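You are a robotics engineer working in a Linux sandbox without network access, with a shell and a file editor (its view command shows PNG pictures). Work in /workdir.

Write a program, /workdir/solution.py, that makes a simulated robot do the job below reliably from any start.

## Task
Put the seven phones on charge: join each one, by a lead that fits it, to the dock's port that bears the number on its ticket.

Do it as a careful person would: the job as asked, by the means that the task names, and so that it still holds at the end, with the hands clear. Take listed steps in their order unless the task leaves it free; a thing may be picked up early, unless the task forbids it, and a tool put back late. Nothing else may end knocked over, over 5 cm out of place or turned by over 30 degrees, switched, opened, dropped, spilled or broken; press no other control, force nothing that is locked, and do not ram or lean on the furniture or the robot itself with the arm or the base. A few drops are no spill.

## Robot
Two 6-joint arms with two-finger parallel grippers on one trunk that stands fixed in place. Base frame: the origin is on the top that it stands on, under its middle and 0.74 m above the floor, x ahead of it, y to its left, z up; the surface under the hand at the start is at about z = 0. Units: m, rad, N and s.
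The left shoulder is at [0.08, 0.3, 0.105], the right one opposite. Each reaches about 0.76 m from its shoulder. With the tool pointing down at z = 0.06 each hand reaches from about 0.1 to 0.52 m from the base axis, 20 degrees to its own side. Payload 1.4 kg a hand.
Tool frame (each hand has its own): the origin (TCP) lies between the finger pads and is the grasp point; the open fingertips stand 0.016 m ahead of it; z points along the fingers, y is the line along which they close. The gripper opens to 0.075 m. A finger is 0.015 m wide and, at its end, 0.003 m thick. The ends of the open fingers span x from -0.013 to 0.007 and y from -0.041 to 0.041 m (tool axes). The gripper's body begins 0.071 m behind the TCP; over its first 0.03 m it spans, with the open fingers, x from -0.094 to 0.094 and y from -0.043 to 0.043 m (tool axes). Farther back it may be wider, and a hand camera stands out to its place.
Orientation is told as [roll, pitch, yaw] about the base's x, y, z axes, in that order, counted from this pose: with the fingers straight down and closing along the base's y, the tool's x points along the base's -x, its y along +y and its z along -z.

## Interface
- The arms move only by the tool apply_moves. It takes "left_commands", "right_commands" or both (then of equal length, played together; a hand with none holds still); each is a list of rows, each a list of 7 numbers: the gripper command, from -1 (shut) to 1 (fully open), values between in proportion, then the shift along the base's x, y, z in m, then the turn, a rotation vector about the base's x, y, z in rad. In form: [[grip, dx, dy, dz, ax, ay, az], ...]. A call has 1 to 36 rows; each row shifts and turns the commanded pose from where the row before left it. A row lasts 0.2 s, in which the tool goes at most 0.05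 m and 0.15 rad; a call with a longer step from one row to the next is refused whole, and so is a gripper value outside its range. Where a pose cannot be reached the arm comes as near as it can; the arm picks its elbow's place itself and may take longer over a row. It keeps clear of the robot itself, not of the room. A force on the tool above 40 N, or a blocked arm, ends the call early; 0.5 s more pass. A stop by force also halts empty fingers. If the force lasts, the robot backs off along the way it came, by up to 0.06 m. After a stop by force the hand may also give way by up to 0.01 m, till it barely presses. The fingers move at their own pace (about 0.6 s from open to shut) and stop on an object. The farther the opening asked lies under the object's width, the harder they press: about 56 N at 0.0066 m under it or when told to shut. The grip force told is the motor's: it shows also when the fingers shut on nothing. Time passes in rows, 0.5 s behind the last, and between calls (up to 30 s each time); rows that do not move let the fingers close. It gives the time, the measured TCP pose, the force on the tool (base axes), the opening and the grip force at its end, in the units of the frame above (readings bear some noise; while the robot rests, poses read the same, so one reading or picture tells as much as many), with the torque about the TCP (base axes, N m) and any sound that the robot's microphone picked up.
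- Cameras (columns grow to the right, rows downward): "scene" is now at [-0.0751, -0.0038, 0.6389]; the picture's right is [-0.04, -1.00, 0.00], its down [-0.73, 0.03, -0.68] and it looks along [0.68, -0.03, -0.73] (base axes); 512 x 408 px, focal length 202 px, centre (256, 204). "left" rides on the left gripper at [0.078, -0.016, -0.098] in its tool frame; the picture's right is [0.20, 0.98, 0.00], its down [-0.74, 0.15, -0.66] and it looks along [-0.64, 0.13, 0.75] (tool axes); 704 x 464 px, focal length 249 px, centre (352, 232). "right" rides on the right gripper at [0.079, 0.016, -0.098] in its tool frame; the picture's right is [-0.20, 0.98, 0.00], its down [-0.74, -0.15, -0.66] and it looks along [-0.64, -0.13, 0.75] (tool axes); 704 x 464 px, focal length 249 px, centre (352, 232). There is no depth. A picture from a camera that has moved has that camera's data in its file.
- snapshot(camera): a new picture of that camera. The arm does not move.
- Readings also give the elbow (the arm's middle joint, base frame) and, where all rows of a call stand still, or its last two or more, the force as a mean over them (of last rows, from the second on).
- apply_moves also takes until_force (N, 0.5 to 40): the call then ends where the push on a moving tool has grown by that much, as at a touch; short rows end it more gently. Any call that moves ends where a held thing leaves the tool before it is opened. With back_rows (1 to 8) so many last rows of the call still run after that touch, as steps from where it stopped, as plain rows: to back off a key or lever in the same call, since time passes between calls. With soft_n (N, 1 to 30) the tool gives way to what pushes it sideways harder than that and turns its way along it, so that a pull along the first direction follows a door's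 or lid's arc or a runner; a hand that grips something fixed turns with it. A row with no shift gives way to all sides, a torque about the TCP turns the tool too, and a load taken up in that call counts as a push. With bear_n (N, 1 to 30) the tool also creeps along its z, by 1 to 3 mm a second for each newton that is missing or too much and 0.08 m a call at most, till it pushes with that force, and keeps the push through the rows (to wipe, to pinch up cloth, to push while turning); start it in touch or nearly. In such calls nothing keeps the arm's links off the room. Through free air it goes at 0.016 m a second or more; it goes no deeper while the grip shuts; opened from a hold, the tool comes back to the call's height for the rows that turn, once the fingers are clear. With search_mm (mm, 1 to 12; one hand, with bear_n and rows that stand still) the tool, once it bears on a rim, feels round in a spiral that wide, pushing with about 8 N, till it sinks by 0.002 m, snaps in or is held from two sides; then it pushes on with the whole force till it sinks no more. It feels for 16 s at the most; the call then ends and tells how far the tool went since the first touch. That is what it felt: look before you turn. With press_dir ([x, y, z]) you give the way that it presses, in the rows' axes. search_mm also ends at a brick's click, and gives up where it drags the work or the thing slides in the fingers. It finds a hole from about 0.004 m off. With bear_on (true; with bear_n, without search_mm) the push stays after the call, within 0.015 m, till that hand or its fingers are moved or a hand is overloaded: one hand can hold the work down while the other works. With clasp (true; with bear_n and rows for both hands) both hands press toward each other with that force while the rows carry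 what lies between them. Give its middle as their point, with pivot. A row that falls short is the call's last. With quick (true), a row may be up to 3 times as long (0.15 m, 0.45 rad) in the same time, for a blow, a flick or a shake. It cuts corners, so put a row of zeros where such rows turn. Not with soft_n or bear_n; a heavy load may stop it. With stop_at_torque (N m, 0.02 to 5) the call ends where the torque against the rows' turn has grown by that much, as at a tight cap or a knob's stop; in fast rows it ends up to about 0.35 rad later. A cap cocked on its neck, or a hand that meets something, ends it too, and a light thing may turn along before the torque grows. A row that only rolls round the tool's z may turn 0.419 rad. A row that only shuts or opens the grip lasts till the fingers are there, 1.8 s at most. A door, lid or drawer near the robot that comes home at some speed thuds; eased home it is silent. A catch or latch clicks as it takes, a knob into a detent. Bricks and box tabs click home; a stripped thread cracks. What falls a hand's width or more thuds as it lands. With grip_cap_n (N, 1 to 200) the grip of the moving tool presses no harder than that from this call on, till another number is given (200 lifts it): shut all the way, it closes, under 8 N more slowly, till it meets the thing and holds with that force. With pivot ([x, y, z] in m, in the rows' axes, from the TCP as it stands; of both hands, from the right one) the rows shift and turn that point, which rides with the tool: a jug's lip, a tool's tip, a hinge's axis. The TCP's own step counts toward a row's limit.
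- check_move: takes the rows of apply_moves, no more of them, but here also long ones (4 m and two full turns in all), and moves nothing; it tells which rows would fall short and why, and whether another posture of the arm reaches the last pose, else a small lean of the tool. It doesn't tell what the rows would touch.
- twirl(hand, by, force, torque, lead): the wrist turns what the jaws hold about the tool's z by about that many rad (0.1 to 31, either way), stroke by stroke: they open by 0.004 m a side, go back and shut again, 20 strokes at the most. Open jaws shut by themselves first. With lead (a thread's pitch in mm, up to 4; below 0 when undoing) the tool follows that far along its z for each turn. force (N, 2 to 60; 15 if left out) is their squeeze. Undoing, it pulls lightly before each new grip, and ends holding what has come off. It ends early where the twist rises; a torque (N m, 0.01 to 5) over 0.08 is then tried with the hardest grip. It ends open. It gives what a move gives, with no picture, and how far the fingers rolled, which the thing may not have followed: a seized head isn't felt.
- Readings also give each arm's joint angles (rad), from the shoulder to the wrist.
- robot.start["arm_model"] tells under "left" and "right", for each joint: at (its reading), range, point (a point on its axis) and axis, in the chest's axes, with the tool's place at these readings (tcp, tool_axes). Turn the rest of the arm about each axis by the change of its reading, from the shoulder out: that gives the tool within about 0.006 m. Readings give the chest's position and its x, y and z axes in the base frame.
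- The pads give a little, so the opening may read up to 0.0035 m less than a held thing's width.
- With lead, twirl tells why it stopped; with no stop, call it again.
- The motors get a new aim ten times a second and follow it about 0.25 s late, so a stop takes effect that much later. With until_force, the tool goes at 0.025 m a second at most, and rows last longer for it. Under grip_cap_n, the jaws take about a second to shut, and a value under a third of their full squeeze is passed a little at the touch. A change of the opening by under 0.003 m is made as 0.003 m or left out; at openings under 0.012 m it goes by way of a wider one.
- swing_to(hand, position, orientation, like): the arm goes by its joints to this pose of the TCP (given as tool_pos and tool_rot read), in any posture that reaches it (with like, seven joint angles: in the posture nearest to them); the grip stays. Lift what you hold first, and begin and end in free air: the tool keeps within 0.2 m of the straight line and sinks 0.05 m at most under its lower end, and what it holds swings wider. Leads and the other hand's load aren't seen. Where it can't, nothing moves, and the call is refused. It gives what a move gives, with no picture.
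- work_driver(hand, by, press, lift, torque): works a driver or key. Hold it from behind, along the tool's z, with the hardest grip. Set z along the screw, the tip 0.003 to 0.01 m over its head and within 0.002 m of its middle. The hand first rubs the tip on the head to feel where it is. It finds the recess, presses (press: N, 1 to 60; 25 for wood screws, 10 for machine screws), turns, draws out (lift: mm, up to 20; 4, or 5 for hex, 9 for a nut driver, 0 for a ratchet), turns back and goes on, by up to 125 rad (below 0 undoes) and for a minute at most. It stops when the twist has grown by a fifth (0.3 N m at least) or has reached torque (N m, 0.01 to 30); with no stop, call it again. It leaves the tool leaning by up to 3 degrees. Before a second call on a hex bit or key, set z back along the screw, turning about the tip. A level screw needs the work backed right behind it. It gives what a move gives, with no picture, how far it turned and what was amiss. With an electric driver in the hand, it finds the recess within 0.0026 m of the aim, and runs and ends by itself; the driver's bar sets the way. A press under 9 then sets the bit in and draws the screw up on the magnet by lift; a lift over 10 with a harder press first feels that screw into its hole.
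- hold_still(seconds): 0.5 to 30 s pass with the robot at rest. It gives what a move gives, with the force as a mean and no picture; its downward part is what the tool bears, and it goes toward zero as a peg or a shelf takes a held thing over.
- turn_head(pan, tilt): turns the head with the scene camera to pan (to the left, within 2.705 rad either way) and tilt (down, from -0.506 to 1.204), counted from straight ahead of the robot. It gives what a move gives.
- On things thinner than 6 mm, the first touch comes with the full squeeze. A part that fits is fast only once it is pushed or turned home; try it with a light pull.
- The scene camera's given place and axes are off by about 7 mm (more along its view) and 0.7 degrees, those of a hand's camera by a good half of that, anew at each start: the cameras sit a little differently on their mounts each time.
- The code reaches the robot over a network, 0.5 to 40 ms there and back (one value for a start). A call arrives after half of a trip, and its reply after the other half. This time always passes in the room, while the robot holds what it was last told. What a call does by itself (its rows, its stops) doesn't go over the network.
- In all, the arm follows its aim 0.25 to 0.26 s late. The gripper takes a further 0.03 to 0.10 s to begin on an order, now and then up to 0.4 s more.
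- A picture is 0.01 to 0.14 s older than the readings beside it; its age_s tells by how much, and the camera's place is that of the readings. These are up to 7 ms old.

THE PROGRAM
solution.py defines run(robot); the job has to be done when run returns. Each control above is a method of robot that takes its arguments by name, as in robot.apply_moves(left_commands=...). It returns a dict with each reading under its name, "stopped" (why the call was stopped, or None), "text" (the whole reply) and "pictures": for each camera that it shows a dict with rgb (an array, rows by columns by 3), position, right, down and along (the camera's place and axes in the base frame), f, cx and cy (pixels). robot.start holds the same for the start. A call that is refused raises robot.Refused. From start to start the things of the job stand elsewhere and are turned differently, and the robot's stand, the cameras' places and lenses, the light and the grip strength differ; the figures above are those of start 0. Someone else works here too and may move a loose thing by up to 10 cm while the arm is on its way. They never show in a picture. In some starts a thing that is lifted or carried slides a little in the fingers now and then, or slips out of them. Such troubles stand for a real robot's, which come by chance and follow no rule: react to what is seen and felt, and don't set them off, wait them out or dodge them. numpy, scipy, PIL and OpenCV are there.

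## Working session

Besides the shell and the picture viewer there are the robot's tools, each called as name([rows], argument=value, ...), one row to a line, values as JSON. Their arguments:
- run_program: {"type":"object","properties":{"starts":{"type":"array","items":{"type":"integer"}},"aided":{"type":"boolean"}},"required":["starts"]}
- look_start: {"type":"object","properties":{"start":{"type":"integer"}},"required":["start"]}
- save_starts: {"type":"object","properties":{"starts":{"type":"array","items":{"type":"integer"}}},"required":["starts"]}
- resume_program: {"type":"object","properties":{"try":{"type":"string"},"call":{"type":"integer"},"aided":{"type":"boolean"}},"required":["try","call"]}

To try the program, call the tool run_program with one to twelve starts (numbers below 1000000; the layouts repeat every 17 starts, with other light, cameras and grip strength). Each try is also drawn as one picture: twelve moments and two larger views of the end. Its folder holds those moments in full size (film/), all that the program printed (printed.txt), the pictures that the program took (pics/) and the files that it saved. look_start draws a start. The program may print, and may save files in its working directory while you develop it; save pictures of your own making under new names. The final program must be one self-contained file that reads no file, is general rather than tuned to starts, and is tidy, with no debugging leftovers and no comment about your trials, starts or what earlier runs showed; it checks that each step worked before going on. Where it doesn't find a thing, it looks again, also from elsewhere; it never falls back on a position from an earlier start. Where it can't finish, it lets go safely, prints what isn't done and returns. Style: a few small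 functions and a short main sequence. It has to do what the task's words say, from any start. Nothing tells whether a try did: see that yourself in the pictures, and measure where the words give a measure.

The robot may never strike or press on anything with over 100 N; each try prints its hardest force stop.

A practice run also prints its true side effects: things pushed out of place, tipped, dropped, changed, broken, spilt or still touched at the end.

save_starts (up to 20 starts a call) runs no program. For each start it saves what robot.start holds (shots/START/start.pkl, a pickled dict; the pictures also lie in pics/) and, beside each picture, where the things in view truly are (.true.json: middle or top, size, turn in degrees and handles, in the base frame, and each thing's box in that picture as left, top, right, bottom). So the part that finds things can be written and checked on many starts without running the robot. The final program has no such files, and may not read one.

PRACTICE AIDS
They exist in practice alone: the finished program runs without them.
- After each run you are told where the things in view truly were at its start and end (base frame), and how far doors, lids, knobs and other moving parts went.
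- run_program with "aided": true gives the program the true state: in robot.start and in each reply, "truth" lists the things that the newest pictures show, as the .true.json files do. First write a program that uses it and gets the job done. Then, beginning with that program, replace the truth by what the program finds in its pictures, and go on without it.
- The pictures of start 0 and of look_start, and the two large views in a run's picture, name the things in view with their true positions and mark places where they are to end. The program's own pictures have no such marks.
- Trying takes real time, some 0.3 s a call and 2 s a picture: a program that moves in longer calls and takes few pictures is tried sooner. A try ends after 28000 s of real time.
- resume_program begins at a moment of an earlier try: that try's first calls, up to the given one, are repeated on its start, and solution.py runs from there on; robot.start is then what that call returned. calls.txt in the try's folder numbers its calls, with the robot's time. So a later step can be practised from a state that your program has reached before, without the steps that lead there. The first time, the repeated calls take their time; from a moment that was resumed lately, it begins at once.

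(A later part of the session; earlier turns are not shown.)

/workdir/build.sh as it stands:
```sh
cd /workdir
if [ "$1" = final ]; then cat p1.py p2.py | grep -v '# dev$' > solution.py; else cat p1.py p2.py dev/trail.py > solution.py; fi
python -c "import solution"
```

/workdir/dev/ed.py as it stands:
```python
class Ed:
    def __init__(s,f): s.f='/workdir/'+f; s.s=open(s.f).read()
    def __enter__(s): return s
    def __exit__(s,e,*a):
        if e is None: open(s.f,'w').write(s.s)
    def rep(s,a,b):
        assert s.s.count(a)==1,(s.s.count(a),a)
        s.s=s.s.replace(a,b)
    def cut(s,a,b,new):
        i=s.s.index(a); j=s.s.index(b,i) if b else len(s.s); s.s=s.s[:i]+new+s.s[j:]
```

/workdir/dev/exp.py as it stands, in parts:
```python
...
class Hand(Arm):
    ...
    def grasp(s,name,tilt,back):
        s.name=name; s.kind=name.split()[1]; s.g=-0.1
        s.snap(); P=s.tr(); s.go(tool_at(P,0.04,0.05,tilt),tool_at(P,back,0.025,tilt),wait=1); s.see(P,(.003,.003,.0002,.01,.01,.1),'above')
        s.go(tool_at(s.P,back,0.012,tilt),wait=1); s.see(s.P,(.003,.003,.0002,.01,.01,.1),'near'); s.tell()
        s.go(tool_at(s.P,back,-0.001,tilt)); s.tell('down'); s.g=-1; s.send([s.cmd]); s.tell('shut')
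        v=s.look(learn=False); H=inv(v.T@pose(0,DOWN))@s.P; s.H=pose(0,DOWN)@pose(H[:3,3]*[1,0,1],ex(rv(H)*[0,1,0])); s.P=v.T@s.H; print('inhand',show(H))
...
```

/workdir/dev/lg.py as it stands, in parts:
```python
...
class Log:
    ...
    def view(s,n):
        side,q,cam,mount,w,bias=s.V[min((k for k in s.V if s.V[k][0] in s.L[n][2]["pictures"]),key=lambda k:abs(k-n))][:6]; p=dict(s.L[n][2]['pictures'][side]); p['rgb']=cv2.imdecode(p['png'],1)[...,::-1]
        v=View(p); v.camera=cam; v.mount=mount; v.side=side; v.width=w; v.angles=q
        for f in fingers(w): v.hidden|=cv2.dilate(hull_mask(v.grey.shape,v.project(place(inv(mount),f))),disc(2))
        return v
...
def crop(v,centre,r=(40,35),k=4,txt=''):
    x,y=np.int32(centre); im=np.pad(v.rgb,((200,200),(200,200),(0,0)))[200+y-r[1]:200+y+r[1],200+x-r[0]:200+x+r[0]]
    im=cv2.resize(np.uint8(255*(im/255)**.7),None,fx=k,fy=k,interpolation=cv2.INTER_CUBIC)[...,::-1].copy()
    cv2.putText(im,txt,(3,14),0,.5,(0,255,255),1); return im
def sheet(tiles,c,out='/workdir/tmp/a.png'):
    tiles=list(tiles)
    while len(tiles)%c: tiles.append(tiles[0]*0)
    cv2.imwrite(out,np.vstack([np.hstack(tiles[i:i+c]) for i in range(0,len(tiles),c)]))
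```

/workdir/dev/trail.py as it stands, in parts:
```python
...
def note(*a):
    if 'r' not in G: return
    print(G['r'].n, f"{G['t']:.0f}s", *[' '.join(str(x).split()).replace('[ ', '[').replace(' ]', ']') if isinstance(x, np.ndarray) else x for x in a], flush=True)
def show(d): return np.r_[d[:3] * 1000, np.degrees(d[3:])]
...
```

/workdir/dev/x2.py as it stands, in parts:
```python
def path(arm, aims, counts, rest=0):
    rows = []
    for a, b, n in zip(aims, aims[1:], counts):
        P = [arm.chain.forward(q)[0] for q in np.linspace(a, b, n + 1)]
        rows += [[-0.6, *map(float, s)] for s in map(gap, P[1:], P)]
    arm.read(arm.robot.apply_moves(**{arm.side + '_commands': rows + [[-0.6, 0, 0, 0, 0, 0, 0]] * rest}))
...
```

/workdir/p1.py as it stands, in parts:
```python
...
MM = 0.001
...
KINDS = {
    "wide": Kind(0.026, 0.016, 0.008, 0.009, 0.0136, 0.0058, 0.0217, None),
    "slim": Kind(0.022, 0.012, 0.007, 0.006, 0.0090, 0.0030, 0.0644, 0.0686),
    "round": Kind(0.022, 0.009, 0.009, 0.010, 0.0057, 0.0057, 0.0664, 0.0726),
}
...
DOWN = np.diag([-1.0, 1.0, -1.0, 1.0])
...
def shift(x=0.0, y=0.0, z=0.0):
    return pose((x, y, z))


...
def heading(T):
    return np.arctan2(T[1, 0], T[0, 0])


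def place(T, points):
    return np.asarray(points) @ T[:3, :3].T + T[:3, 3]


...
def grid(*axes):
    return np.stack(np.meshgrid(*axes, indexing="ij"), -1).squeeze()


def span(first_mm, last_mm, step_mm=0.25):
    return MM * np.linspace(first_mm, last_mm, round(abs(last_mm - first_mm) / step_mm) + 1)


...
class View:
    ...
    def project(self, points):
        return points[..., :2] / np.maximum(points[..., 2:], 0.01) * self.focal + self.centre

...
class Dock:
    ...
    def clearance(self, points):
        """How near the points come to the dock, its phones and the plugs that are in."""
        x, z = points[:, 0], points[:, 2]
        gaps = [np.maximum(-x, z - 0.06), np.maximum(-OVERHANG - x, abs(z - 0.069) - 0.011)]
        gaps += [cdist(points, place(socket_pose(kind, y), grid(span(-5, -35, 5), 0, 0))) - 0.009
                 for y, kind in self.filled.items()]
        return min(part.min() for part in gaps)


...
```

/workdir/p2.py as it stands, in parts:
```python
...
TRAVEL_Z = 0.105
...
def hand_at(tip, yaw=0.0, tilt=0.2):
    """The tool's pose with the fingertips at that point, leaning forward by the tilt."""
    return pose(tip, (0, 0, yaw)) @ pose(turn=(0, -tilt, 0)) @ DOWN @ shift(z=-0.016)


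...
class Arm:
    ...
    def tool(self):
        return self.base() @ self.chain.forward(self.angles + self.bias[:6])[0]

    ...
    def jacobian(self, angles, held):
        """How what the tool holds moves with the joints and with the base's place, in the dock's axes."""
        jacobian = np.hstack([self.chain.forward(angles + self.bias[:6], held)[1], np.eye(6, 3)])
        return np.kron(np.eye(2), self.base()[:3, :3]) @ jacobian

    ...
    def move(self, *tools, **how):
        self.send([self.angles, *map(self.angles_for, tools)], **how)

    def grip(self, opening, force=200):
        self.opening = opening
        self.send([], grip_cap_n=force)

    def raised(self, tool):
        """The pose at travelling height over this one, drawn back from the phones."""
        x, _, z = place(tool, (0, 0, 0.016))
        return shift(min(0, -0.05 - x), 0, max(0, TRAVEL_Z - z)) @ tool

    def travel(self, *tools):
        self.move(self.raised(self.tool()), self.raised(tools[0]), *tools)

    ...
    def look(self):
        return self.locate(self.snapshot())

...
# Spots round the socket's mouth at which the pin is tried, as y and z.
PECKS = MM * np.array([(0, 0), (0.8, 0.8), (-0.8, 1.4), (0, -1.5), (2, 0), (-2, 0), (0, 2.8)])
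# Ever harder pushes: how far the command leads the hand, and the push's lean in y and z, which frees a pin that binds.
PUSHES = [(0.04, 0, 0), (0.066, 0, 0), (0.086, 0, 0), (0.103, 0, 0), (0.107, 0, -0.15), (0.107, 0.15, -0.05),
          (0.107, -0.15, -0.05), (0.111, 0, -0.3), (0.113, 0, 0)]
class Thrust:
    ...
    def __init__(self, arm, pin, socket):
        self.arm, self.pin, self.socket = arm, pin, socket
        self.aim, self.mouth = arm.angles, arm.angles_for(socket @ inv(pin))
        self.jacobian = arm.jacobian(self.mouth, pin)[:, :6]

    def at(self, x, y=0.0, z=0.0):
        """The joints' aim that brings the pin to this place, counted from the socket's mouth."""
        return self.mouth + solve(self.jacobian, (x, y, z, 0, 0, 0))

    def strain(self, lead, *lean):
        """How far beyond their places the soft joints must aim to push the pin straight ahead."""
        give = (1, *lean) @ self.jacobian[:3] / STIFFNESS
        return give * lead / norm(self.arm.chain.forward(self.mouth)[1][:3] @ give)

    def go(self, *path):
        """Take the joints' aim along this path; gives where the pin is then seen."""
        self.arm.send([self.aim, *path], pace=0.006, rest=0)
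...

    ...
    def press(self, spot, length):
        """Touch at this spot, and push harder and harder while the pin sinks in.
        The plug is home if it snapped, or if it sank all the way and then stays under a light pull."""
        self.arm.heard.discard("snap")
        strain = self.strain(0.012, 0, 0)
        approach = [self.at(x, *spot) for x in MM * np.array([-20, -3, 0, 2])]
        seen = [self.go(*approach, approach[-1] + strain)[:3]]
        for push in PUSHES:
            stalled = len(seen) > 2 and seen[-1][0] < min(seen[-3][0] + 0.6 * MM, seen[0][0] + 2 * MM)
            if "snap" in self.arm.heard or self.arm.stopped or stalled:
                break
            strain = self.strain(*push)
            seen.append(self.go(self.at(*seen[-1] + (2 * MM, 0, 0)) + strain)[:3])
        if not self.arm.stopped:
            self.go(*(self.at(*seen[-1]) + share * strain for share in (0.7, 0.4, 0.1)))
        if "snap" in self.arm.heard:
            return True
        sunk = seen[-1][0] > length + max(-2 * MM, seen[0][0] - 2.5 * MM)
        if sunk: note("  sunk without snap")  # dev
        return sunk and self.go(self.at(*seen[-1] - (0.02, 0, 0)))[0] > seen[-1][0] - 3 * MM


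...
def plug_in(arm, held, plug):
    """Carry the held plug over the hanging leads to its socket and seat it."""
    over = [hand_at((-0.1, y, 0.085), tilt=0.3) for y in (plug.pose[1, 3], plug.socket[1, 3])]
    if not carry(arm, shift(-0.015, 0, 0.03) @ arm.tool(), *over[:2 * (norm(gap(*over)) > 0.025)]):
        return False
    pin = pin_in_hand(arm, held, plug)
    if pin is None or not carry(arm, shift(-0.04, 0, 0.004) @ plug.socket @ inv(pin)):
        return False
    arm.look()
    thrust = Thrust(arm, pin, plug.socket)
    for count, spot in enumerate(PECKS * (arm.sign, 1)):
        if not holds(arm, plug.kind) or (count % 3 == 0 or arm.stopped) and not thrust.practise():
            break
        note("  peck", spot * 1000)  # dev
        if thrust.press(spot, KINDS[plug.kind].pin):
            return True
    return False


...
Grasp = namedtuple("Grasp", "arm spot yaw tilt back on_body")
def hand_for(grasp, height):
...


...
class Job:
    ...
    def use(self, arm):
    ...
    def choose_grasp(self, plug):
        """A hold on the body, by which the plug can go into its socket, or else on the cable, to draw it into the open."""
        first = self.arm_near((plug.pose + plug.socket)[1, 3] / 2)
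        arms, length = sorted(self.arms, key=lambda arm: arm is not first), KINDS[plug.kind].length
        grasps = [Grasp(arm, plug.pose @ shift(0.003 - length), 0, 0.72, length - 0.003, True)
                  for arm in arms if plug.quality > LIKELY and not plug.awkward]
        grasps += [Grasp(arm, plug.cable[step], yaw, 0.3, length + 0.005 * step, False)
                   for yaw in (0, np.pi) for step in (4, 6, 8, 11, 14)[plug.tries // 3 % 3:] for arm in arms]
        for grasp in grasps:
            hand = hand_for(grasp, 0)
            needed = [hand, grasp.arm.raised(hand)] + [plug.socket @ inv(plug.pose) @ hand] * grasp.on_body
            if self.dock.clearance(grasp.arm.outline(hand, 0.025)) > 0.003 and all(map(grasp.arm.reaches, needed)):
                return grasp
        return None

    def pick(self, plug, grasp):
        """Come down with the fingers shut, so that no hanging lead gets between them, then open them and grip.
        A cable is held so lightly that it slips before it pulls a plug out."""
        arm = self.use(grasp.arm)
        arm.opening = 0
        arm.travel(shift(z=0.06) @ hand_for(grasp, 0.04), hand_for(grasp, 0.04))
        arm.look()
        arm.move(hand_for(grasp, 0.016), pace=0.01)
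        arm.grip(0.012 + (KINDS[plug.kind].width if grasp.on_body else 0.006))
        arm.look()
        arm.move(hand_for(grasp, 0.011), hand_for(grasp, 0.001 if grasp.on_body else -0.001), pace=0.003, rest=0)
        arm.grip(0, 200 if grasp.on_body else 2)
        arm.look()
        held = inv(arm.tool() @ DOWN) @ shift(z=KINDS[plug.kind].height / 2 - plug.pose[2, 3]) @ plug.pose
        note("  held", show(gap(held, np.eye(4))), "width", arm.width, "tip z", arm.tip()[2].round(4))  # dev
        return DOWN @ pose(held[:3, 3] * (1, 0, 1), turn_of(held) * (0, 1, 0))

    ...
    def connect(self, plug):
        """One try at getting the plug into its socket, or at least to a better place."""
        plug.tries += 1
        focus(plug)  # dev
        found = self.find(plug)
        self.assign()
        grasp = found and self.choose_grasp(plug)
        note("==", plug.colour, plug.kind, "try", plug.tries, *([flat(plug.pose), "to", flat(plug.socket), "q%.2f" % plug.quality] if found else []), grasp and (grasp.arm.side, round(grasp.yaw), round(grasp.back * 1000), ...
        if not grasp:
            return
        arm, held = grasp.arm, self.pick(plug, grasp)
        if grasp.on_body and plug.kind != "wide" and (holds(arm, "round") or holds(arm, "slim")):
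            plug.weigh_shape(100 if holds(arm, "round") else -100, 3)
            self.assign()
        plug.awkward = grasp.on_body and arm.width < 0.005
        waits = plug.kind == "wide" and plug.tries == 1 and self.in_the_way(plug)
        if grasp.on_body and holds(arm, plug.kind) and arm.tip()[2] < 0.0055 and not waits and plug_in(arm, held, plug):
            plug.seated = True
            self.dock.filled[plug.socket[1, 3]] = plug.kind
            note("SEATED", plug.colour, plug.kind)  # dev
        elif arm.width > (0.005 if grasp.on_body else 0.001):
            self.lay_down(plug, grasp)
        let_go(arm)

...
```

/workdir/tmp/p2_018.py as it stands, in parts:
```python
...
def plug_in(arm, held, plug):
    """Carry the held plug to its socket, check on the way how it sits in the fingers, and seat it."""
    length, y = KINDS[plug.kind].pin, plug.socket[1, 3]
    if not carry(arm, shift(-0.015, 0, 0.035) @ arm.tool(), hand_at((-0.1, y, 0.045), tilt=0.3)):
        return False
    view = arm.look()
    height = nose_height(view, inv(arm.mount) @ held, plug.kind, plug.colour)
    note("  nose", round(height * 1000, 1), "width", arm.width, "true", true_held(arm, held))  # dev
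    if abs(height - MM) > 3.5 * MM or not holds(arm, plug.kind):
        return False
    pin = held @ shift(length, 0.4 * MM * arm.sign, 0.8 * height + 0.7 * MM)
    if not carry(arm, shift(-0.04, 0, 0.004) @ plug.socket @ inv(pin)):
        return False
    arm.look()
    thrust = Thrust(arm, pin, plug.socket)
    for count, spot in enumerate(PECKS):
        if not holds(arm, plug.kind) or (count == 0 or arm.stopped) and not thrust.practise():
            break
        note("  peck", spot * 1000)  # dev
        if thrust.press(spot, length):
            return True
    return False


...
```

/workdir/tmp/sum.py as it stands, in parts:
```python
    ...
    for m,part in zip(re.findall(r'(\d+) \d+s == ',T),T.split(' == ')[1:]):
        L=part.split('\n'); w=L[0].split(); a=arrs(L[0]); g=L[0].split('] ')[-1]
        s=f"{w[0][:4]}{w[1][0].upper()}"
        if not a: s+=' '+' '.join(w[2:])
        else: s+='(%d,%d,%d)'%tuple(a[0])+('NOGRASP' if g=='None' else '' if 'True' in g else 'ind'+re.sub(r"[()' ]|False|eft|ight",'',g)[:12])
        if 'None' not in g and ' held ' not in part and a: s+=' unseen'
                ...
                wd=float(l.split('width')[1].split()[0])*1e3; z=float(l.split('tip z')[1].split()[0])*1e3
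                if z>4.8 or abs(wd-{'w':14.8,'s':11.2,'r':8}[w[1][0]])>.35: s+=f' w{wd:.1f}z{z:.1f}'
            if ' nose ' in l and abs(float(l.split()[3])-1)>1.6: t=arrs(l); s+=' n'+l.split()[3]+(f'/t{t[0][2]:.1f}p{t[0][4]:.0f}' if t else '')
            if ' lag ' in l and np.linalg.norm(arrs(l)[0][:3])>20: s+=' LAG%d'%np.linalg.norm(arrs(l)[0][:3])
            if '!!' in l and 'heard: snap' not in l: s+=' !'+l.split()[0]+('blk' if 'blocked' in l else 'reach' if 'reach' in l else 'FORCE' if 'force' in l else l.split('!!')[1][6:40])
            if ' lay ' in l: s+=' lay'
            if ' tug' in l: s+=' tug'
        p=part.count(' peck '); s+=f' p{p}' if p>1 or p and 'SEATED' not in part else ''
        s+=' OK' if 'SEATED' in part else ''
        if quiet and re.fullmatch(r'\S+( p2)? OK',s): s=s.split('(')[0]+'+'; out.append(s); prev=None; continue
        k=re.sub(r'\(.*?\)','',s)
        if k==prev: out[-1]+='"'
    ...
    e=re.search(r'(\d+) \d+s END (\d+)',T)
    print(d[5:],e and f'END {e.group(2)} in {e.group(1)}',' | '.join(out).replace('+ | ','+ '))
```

```bash
cd /workdir; for s in 5 8 2; do echo "-- $s"; grep -v -e '   look' -e ' lag ' -e '  go ' -e '^$' runs/019_start$s/printed.txt | grep -v -E 'saw (bl|wh|re|grey|ye)' | tail -n +6 | cut -c1-170; done
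```

```text
-- 5
20 22s     saw green wide [-25 -300 -20] 0 0.77 
20 22s     saw green slim [-39 -334 -20] -21 0.88 
20 22s     saw green wide [-26 -298 -13] 0 0.97 
20 22s     saw green slim [-39 -334 -17] -33 1.09 
22 48s     saw green wide [-25 -299 -13] 0 1.13 
22 48s     saw green slim [-39 -334 -20] -39 1.25 
22 48s == green slim try 1 [-39 -334 -20] to [-13 -264 0] q1.25 ('right', 0, 19, True)
30 57s   held [14. 0.1 -28.1 0.1 41.4 0.1] width 0.0112 tip z 0.0034
38 65s   nose 0.5 width 0.0112 true None
46 73s   peck [-0. 0.]
55 81s !! right heard: snap
58 86s SEATED green slim
62 90s     saw green wide [-30 -300 -30] 0 1.06 
62 90s == green wide try 1 [-30 -300 -30] to [0 -308 0] q1.06 ('right', 0, 81, False)
70 99s   held [74.3 -10. -37.6 -1.2 17.7 -6.] width 0.0 tip z 0.002
74 104s     saw green wide [-18 -300 -30] 0 0.84 
76 108s     saw green wide [-18 -300 -32] 0 1.15 
76 108s == green wide try 2 [-18 -300 -32] to [0 -308 0] q1.15 ('right', 0, 96, False)
84 118s   held [86.2 -26.7 -44. -3.8 17.6 -17.] width 0.0008 tip z 0.0047
88 122s     saw green wide [-11 -282 -22] 0 0.86 
90 126s     saw green wide [-11 -281 -21] 0 0.38 
92 129s     saw green wide [-10 -282 -22] 0 0.8 
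94 131s     saw green wide [-11 -280 -20] 0 0.53 
94 131s     saw green wide [-11 -280 -20] 0 0.57 
94 131s     saw green wide [-11 -280 -20] 0 0.62 
94 131s     saw green wide [-11 -280 -20] 0 1.01 
94 131s == green wide try 3 [-11 -280 -20] to [0 -308 0] q1.01 ('right', 0, 96, False)
102 140s   held [87.6 -15.5 -45.2 -1.8 17.8 -11.2] width 0.0 tip z 0.0049
111 152s !! right heard: pop
111 152s !! right stopped in row 7 (right hand): the force on the tool passed its limit at 40 N (the readings are from after the stop); the commanded pose is now the meas
112 152s cap 2 0.0024 0.0024 19.4 [-56.1 1. -22.4 0.3 8. -0.2] {'snap', 'pop'} [-1.2 0.3 -1.4]
116 156s END 0 
-- 8
20 22s dock [468 88 0] 0.0
20 22s ['slim', 'slim', 'round', 'slim', 'slim', 'round', 'slim'] [0.2 0.3 -0. 0.1 -0.2 -0.1 -0.3]
20 22s     saw green wide [-80 -290 28] 0 1.1 
20 22s     saw green slim [-62 -323 30] -35 0.86 
20 22s     saw green wide [-81 -289 28] 0 1.17 
20 22s     saw green slim [-62 -323 28] -44 1.2 
20 22s     saw green wide [-80 -290 28] 0 1.21 
20 22s     saw green slim [-62 -324 28] -29 1.15 
20 22s     saw green wide [-80 -290 28] 0 1.24 
20 22s     saw green slim [-62 -324 28] -27 0.97 
20 22s     saw green wide [-81 -289 28] 0 1.31 
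20 22s     saw green slim [-62 -323 30] -21 1.16 
22 51s     saw green wide [-81 -289 30] 0 1.36 
22 51s     saw green slim [-62 -324 30] -28 1.4 
22 51s == green slim try 1 [-62 -324 30] to [-13 -264 0] q1.40 ('right', 0, 19, True)
30 60s   held [12.9 -1. -27. 0. 41.7 0.1] width 0.011 tip z 0.0031
33 64s !! right stopped in row 1 (right hand): the held thing left the tool; the commanded pose is now the measured one
37 67s     saw green wide [-81 -289 28] 0 1.3 
37 67s     saw green slim [-72 -314 32] -26 1.4 
37 67s == green slim try 2 [-72 -314 32] to [-13 -264 0] q1.40 ('right', 0, 19, True)
45 77s   held [13.4 -0.2 -27.1 -0.2 41.5 0.1] width 0.011 tip z 0.003
53 85s   nose 0.2 width 0.011 true None
61 93s   peck [-0. 0.]
70 102s !! right heard: snap
73 106s SEATED green slim
77 110s     saw green wide [-33 -311 -47] 0 1.28 
77 110s == green wide try 1 [-33 -311 -47] to [0 -308 0] q1.28 ('right', 0, 96, False)
85 120s   held [91. -11.7 -43.9 -1.9 17.4 -5.6] width 0.003 tip z 0.0035
86 121s   lay [-176 -215 0] 
94 131s     saw green wide [-65 -207 25] 0 1.15 
94 131s == green wide try 2 [-65 -207 25] to [0 -308 0] q1.15 ('right', 0, 23, True)
102 140s   held [18. -1. -30.3 -0.2 41.2 -0.1] width 0.0148 tip z 0.0029
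110 148s   nose 0.5 width 0.0148 true None
118 156s   peck [-0. 0.]
129 173s !! right heard: snap
132 179s   wide search
132 179s SEATED green wide
141 193s !! right heard: pop, thud
142 193s cap 2 0.0019 0.003 5.9 [-7.3 3.7 0.1 0.6 1. 0.6] {'pop', 'snap'} [0.6 1.3 -0.9]
146 197s END 0 
-- 2
20 22s     saw green wide [-67 -262 13] 0 0.97 
20 22s     saw green wide [-67 -262 10] 0 0.93 
20 22s     saw green slim [-58 -299 13] -63 0.75 
20 22s     saw green wide [-67 -261 13] 0 1.08 
20 22s     saw green slim [-58 -300 13] -32 1.1 
20 22s     saw green wide [-66 -261 13] 0 1.11 
20 22s     saw green wide [-66 -260 15] 0 1.2 
20 22s     saw green slim [-58 -300 13] -16 1.04 
22 45s     saw green wide [-66 -261 13] 0 1.25 
22 45s     saw green slim [-58 -300 13] -29 1.33 
22 45s == green slim try 1 [-58 -300 13] to [-13 -264 0] q1.33 ('right', 0, 19, True)
30 55s   held [13.7 0.8 -28.6 0.1 41.6 0.1] width 0.0112 tip z 0.0039
37 61s   nose 0.8 width 0.0112 true None
45 69s   peck [-0. 0.]
56 78s !! right heard: snap
59 83s SEATED green slim
60 84s !! right right hand out of reach, approached as far as the arm can: row 1 (row 1: the arm can't take that pose from this posture; short by 0.0 m and 0.052 rad)
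63 87s     saw green wide [-15 -258 -15] 0 0.73 
65 90s     saw green wide [-15 -258 -15] 0 0.92 
67 93s     saw green wide [-15 -258 -15] 0 0.85 
69 96s     saw green wide [-15 -257 -13] 0 1.17 
69 96s == green wide try 1 [-15 -257 -13] to [0 -308 0] q1.17 ('right', 0, 81, False)
77 105s   held [76. -0.5 -37.8 0.3 17.5 0.1] width 0.0 tip z 0.002
81 109s     saw green wide [-12 -255 -2] 0 1.03 
81 109s == green wide try 2 [-12 -255 -2] to [0 -308 0] q1.03 ('right', 0, 96, False)
89 118s   held [90.8 -7.6 -43.5 -0.7 17.7 -5.8] width 0.0014 tip z 0.0025
90 120s   lay [-176 -223 0] 
98 128s     saw green wide [-101 -210 23] 0 1.36 
98 128s == green wide try 3 [-101 -210 23] to [0 -308 0] q1.36 ('right', 0, 23, True)
106 137s   held [17.1 0. -30.4 0. 41.4 -0.2] width 0.0147 tip z 0.0035
115 146s   nose 0.8 width 0.0147 true None
123 154s   peck [-0. 0.]
131 163s   peck [-0.8 0.8]
139 172s   peck [0.8 1.4]
157 193s   peck [-0. -1.5]
165 202s   peck [-2. 0.]
174 211s !! right heard: snap
177 215s   wide search
177 215s SEATED green wide
186 228s !! right heard: pop, thud
187 228s cap 2 0.0013 0.003 4.7 [-5.6 2.1 -0.1 0.6 1.1 0.3] {'pop', 'snap'} [1.6 -0.2 0.]
191 231s END 0 
```

```bash
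cd /workdir; bash build.sh; cat > tmp/w9.py <<'EOF'
import sys; sys.path.insert(0,'/workdir/dev')
from lg import *
tiles=[]; logs={}
for a in sys.argv[2:]:
    d,ks=a.split(':'); lg=logs.setdefault(d,Log(d))
    for k in ks.split(','):
        v=lg.view(int(k)); c=v.project(place(inv(v.mount),(0,0,.016)))
        tiles.append(crop(v,c+(0,-10),(85,75),2,d[4:]+' '+k))
sheet(tiles,int(sys.argv[1]))
EOF
python tmp/w9.py 4 019_start5:62,64,67,70,76,78,81,84 019_start2:69,71,74,77,81,83,86,89; python - <<'EOF'
import sys; sys.path.insert(0,'/workdir/dev')
from lg import *
for d,ks in (('019_start5',[68,69,71,82,83,110,111]),('019_start8',[83,84,86,87,88,89,90,140,141]),('019_start2',[75,76,88,90,91,92,93,94,185,186])):
    lg=Log(d)
    for k in ks:
        n,a,r=lg.L[k]
        if n=='apply_moves': print(d,k,round(r['t'],1),r['right_grip_width'],r['right_grip_force'],r['right_wrist_force'],r['right_tool_pos'],len(a['right_commands']),a.get('grip_cap_n'),r['stopped'])
EOF
```

```text
019_start5 68 97.9 0.018 0.1 [0.9, -0.3, 2.8] [0.3607, -0.3197, 0.0183] 7 None None
019_start5 69 99.3 0.0 46.0 [1.4, 1.1, 3.2] [0.3609, -0.3201, 0.0181] 1 2 None
019_start5 71 100.3 0.016 0.0 [1.2, -0.1, 1.8] [0.3606, -0.3192, 0.0182] 1 200 None
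019_start5 82 116.3 0.018 0.1 [-0.2, 0.3, 4.8] [0.3561, -0.3141, 0.0207] 7 None None
019_start5 83 117.8 0.0008 2.0 [-0.9, 0.9, 6.1] [0.3577, -0.3124, 0.021] 1 2 None
019_start5 110 150.6 0.0024 21.1 [-0.3, 0.8, -0.6] [0.4033, -0.3249, 0.0682] 1 2 None
019_start5 111 152.3 0.0024 19.4 [-1.2, 0.3, -1.4] [0.3992, -0.3258, 0.0713] 8 None stopped in row 7 (right hand): the force on the tool passed its limit at 40 N (the readings are from after the stop); the commanded pose is now the measured one
019_start8 83 118.7 0.0179 0.1 [0.3, -0.4, 4.7] [0.3588, -0.1582, 0.0154] 6 None None
019_start8 84 120.0 0.003 14.2 [0.6, 0.7, 2.1] [0.3617, -0.157, 0.0153] 1 2 None
019_start8 86 121.3 0.0034 5.5 [-0.6, 0.6, 1.3] [0.3618, -0.1571, 0.0154] 1 None None
019_start8 87 122.0 0.0034 5.6 [-0.7, 0.7, -1.0] [0.3567, -0.1594, 0.0208] 1 None None
019_start8 88 123.7 0.0034 5.3 [1.2, 0.2, 0.4] [0.3219, -0.1512, 0.0274] 6 None None
019_start8 89 125.4 0.0034 5.2 [-0.2, -0.9, -0.4] [0.2826, -0.1383, 0.03] 6 None None
019_start8 90 126.9 0.0034 5.7 [0.2, -0.5, 0.8] [0.2827, -0.1372, 0.0178] 5 None None
019_start8 140 191.2 0.0019 51.2 [-0.7, 0.1, 0.5] [0.4037, -0.1814, 0.0575] 1 2 None
019_start8 141 193.3 0.003 5.9 [0.6, 1.3, -0.9] [0.3507, -0.1847, 0.0369] 8 None None
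019_start2 75 103.7 0.0179 0.1 [-1.9, 0.6, 0.6] [0.3658, -0.2485, 0.014] 6 None None
019_start2 76 105.3 0.0 40.5 [-1.6, 0.0, 2.8] [0.3647, -0.2498, 0.0142] 1 2 None
019_start2 88 118.5 0.0014 52.0 [-0.6, -1.2, 6.6] [0.349, -0.264, 0.014] 1 2 None
019_start2 90 119.8 0.003 5.8 [0.3, -0.5, 2.4] [0.3485, -0.2637, 0.0143] 1 None None
019_start2 91 120.6 0.003 5.0 [0.0, -0.5, -1.9] [0.3455, -0.2639, 0.0209] 1 None None
019_start2 92 121.5 0.003 5.5 [4.3, -0.4, 0.5] [0.3178, -0.2481, 0.0276] 2 None None
019_start2 93 122.4 0.003 5.7 [3.2, -0.6, 0.4] [0.2797, -0.2348, 0.0288] 2 None None
019_start2 94 123.9 0.003 5.7 [-0.2, -0.5, 0.3] [0.2782, -0.2346, 0.018] 5 None None
019_start2 185 225.4 0.0013 52.0 [-0.6, 0.4, 0.4] [0.4041, -0.2745, 0.0594] 1 2 None
019_start2 186 227.5 0.003 4.7 [1.6, -0.2, 0.0] [0.3494, -0.2761, 0.0393] 8 None None
```

View /workdir/tmp/a.png

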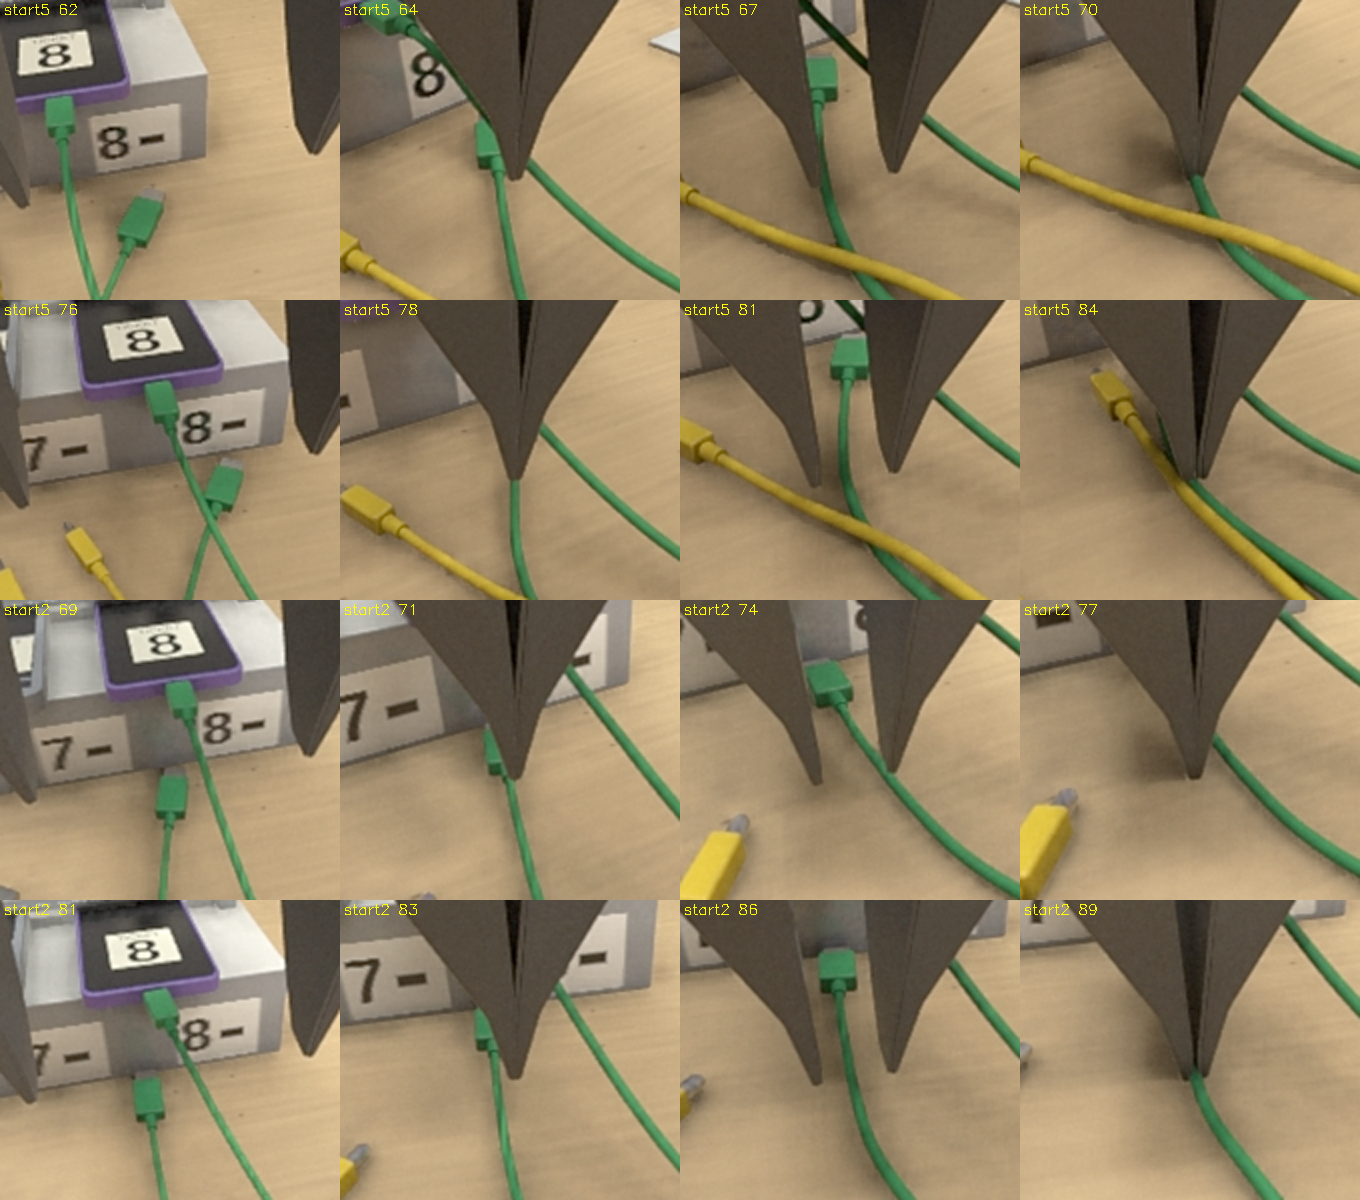

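```bash
cd /workdir && awk '$1>=115 && $1<=177' runs/019_start2/printed.txt | grep -v -e '  look' -e ' lag ' | cut -c1-120; awk '$1>=30 && $1<=35' runs/019_start8/printed.txt | cut -c1-150
```

```text
115 146s   nose 0.8 width 0.0147 true None
119 150s    go 5 [-15.9 -1.6 -2.7 0.4 0.4 -0.2] true None [-2. -0.3 0.2]
121 152s    go 4 [-5.8 -0. -0.2 0.1 -0.2 -0.1] true None [-3.9 0.5 -1.5]
123 154s    go 3 [-5.2 0.7 1. 0. -0.4 -0.2] true None [-2.5 -0.7 0.1]
123 154s   peck [-0. 0.]
125 157s    go 18 [-0.4 0.6 -2.2 -0. 1. -0.1] true None [-4.3 -0.3 0.8]
127 158s    go 44 [-0.4 0.8 -2.2 -0.1 0.8 -0.2] true None [-6.9 -0.2 0.7]
129 160s    go 70 [-0.4 0.6 -2.2 -0.1 0.6 -0.1] true None [-11.8 -0.5 3.4]
131 163s    go 11 [-0.8 0.6 -2.6 -0.3 0.4 -0.2] true None [-0.7 0.4 0.6]
131 163s   peck [-0.8 0.8]
133 166s    go 19 [-1.1 -0.1 -1.6 -0.1 0.8 -0.2] true None [-2.6 0. -2.4]
135 168s    go 44 [-0.8 -0. -1.9 -0.2 0.7 -0.2] true None [-7.3 -0.1 3.8]
137 169s    go 69 [-0.6 0.1 -1.9 -0.2 0.6 -0.2] true None [-10.6 -0.1 2.7]
139 172s    go 11 [-1.4 0.1 -2.1 -0.3 0.5 -0.3] true None [-3.5 0.4 -1.2]
139 172s   peck [0.8 1.4]
141 175s    go 19 [-1.2 1.6 -0.7 -0.2 0.8 -0.1] true None [-0.7 0. 2.1]
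143 177s    go 44 [-0.8 1.9 -1. -0.3 0.6 -0.2] true None [-9.1 -0.8 1.]
145 179s    go 69 [-0.8 1.7 -1. -0.4 0.6 0.] true None [-10.8 0.3 0.8]
147 182s    go 10 [-1.3 2.4 -1.5 -0.3 0.5 -0.] true None [-1.9 0.6 0.4]
149 184s    go 4 [-11.4 1.8 -0.1 -0.3 -0.4 -0.] true None [-2.3 0.2 0.6]
151 186s    go 2 [-4.1 1.4 0.9 0. -0.1 0.1] true None [-1.4 0.4 -1.1]
153 189s    go 4 [-8.4 -1.6 -1.4 -0. 0.2 -0.1] true None [-1.8 -0.4 0.4]
155 191s    go 4 [-5.4 -0.8 0.3 0. 0.2 -0.1] true None [-2.1 -0.3 0.5]
157 193s    go 3 [-5.8 0.1 1.3 0. -0. -0.1] true None [-2. -0.2 -0.1]
157 193s   peck [-0. -1.5]
159 196s    go 18 [-1.3 -0. -3.5 0.1 0.9 -0.1] true None [-1. 0.1 0.1]
161 197s    go 44 [-0.9 0.1 -4. 0.1 0.7 0.] true None [-7.1 -0.4 3.7]
163 199s    go 69 [-0.8 0.3 -4. 0.1 0.6 -0.1] true None [-11.5 0.1 -0.4]
165 202s    go 10 [-1.5 -0.1 -4.4 0. 0.3 -0.2] true None [-4.3 -0.6 -2.]
165 202s   peck [-2. 0.]
167 205s    go 16 [0.3 -0.7 0.7 0.1 0.6 0.2] true None [-6.3 0.3 1.5]
169 207s    go 43 [1.3 -0.5 0.8 0.2 0.4 0.] true None [-5.5 -0.1 2.5]
171 208s    go 68 [2.8 -0.4 0.7 0.1 0.3 0.2] true None [-11.5 0. 0.4]
173 210s    go 88 [3.6 -0.3 0.6 0.1 0.2 0.1] true None [-10.5 -0.5 3.6]
174 211s !! right heard: snap
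175 211s    go 103 [7.1 -0.5 0.7 0.1 -0.2 0.2] true None [-12. 0.6 -3.8]
177 215s   wide search
177 215s    go 13 [8. -0.5 0.5 0.1 0.4 0.] true None [-3.2 0.2 -0.2]
177 215s SEATED green wide
30 60s   look right 0.92 [0.1 -0.1 -0.1 0. -0. -0.]
30 60s   held [12.9 -1. -27. 0. 41.7 0.1] width 0.011 tip z 0.0031
31 61s    lag [2.1 1.5 7.6 0.1 -0.8 0.1]
32 63s    lag [0.8 1.8 4.7 0.2 -0.5 -0.]
33 64s !! right stopped in row 1 (right hand): the held thing left the tool; the commanded pose is now the measured one
33 64s    lag [-1.5 7.8 30.8 -2.7 10.5 -13.8]
```

```bash
cd /workdir && PYTHONPATH=dev python - <<'EOF'
from ed import Ed
with Ed('p1.py') as e:
    e.rep("grid(span(-5, -35, 5), 0, 0))) - 0.009","grid(span(-5, -25, 5), 0, 0))) - 0.009")
with Ed('p2.py') as e:
    e.rep('''        x, _, z = place(tool, (0, 0, 0.016))
        return shift(min(0, -0.05 - x), 0, max(0, TRAVEL_Z - z)) @ tool
''','''        x, y, z = place(tool, (0, 0, 0.016))
        return hand_at((min(x, -0.06), y, max(z, TRAVEL_Z)), heading(tool @ DOWN), 0.4)
''')
    e.cut('''        """Come down with the fingers shut''','''        held = inv(arm.tool() @ DOWN)''','''        """Take the hold; gives the plug's pose in the tool's frame.
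        The fingers come down shut to a plug's body, so that no hanging lead gets between them."""
        arm, opening = self.use(grasp.arm), 0.013 + (KINDS[plug.kind].width if grasp.on_body else 0.01)
        arm.opening = 0 if grasp.on_body else opening
        arm.travel(hand_for(grasp, 0.045))
        arm.look()
        arm.move(hand_for(grasp, 0.016), pace=0.01)
        arm.grip(opening)
        arm.look()
        arm.move(hand_for(grasp, 0.011), hand_for(grasp, 0.001 if grasp.on_body else -0.001), pace=0.003, rest=0)
        arm.grip(0, 200 if grasp.on_body else 5)
        arm.look()
''')
    e.rep('''        grasps += [Grasp(arm, plug.cable[step], yaw, 0.3, length + 0.005 * step, False)
                   for yaw in (0, np.pi) for step in (4, 6, 8, 11, 14)[plug.tries // 3 % 3:] for arm in arms]''',
'''        grasps += [Grasp(arm, plug.cable[step], yaw, 0.5, length + 0.005 * step, False)
                   for yaw in (0, np.pi) for step in range(4 + plug.tries // 2 % 3 * 3, 16) for arm in arms]''')
    e.rep("elif arm.width > (0.005 if grasp.on_body else 0.001):","elif arm.width > (0.005 if grasp.on_body else 0.0004):")
    e.rep('''        note("  peck", spot * 1000)  # dev
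''','''        if count == 0: probe(thrust, plug)  # dev
        note("  peck", spot * 1000)  # dev
''')
    e.rep("PECKS = MM * np.array([(0, 0), (0.8, 0.8), (-0.8, 1.4), (0, -1.5), (2, 0), (-2, 0), (0, 2.8)])",
          "PECKS = MM * np.array([(0, 0), (0, 0), (0, 1.8), (0, -1.8), (2, 0), (-2, 0), (0, 0)])")
    e.rep('''        self.jacobian = arm.jacobian(self.mouth, pin)[:, :6]
''','''        self.jacobian = arm.jacobian(self.mouth, pin)[:, :6]
        self.drift = MM * np.array([-0.6 * arm.sign, -0.9])
''')
    e.rep("approach = [self.at(x, *spot) for x in","approach = [self.at(x, *spot - self.drift) for x in")
    e.rep('''        for push in PUSHES:
''','''        self.drift += 0.6 * np.clip(seen[0][1:] - spot, -3 * MM, 3 * MM)
        for push in PUSHES:
''')
    e.rep("(count % 3 == 0 or arm.stopped)","(count == 0 or arm.stopped)")
open('dev/trail.py','a').write('''
def probe(t, plug):
    y = 0.016 if plug.kind == 'wide' else 0.013
    slow = [t.at(x, y) for x in MM * np.array([-20, -6, -4, -3, -2, -1, 0, 1, 2])]
    fast = [t.at(x, y) for x in MM * np.array([-20, -3, 0, 2])]
    s = t.strain(0.012, 0, 0); out = []
    t.go(t.at(-0.02, y), t.at(-0.006, y))
    out.append(t.go(t.at(-0.026, y), t.at(-0.006, y)))
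    out.append(t.go(*slow))
    out.append(t.go(slow[-1] + s))
    out.append(t.go(*fast, fast[-1] + s))
    note('  probe', plug.kind, t.arm.side, *[show(o - (0, y, 0, 0, 0, 0))[[0, 1, 2, 4]] for o in out])
    t.go(t.at(-0.026), t.at(-0.006))
''')
with Ed('tmp/sum.py') as e:
    e.rep("g=L[0].split('] ')[-1]","g=re.sub(r'q\\S+ ','',L[0].split('] ')[-1])")
    e.rep("'ind'+re.sub","'tug'+re.sub")
    e.rep("if z>4.8 or abs(wd-{'w':14.8,'s':11.2,'r':8}[w[1][0]])>.35:","if z>4.8 or (abs(wd-{'w':14.8,'s':11.2,'r':8}[w[1][0]])>.35 if 'True' in g else not .4<wd<4):")
    e.rep("            if ' tug' in l: s+=' tug'\n","            if ' sweep ' in l: s+=' SWEEP'\n            if 'edge' in l: s+=' edge'\n            if ' sunk ' in l: s+=' sunk'\n")
    e.rep("'FORCE' if 'force' in l","'FORCE' if 'force' in l else 'left' if 'left the tool' in l")
    e.rep("        k=re.sub(","        if quiet and re.fullmatch(r'\\S+tug\\S+ lay',s): out.append(s.split('(')[0]+'~+'); prev=None; continue\n        k=re.sub(")
    e.rep("e=re.search(r'(\\d+) \\d+s END (\\d+)',T)","e=re.search(r'(\\d+ \\d+s) END (\\d+)',T)")
    e.rep(".replace('+ | ','+ '))",".replace('+ | ','+ ').replace('~+','~'))")
EOF
bash build.sh
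```

```text
(no output)
```

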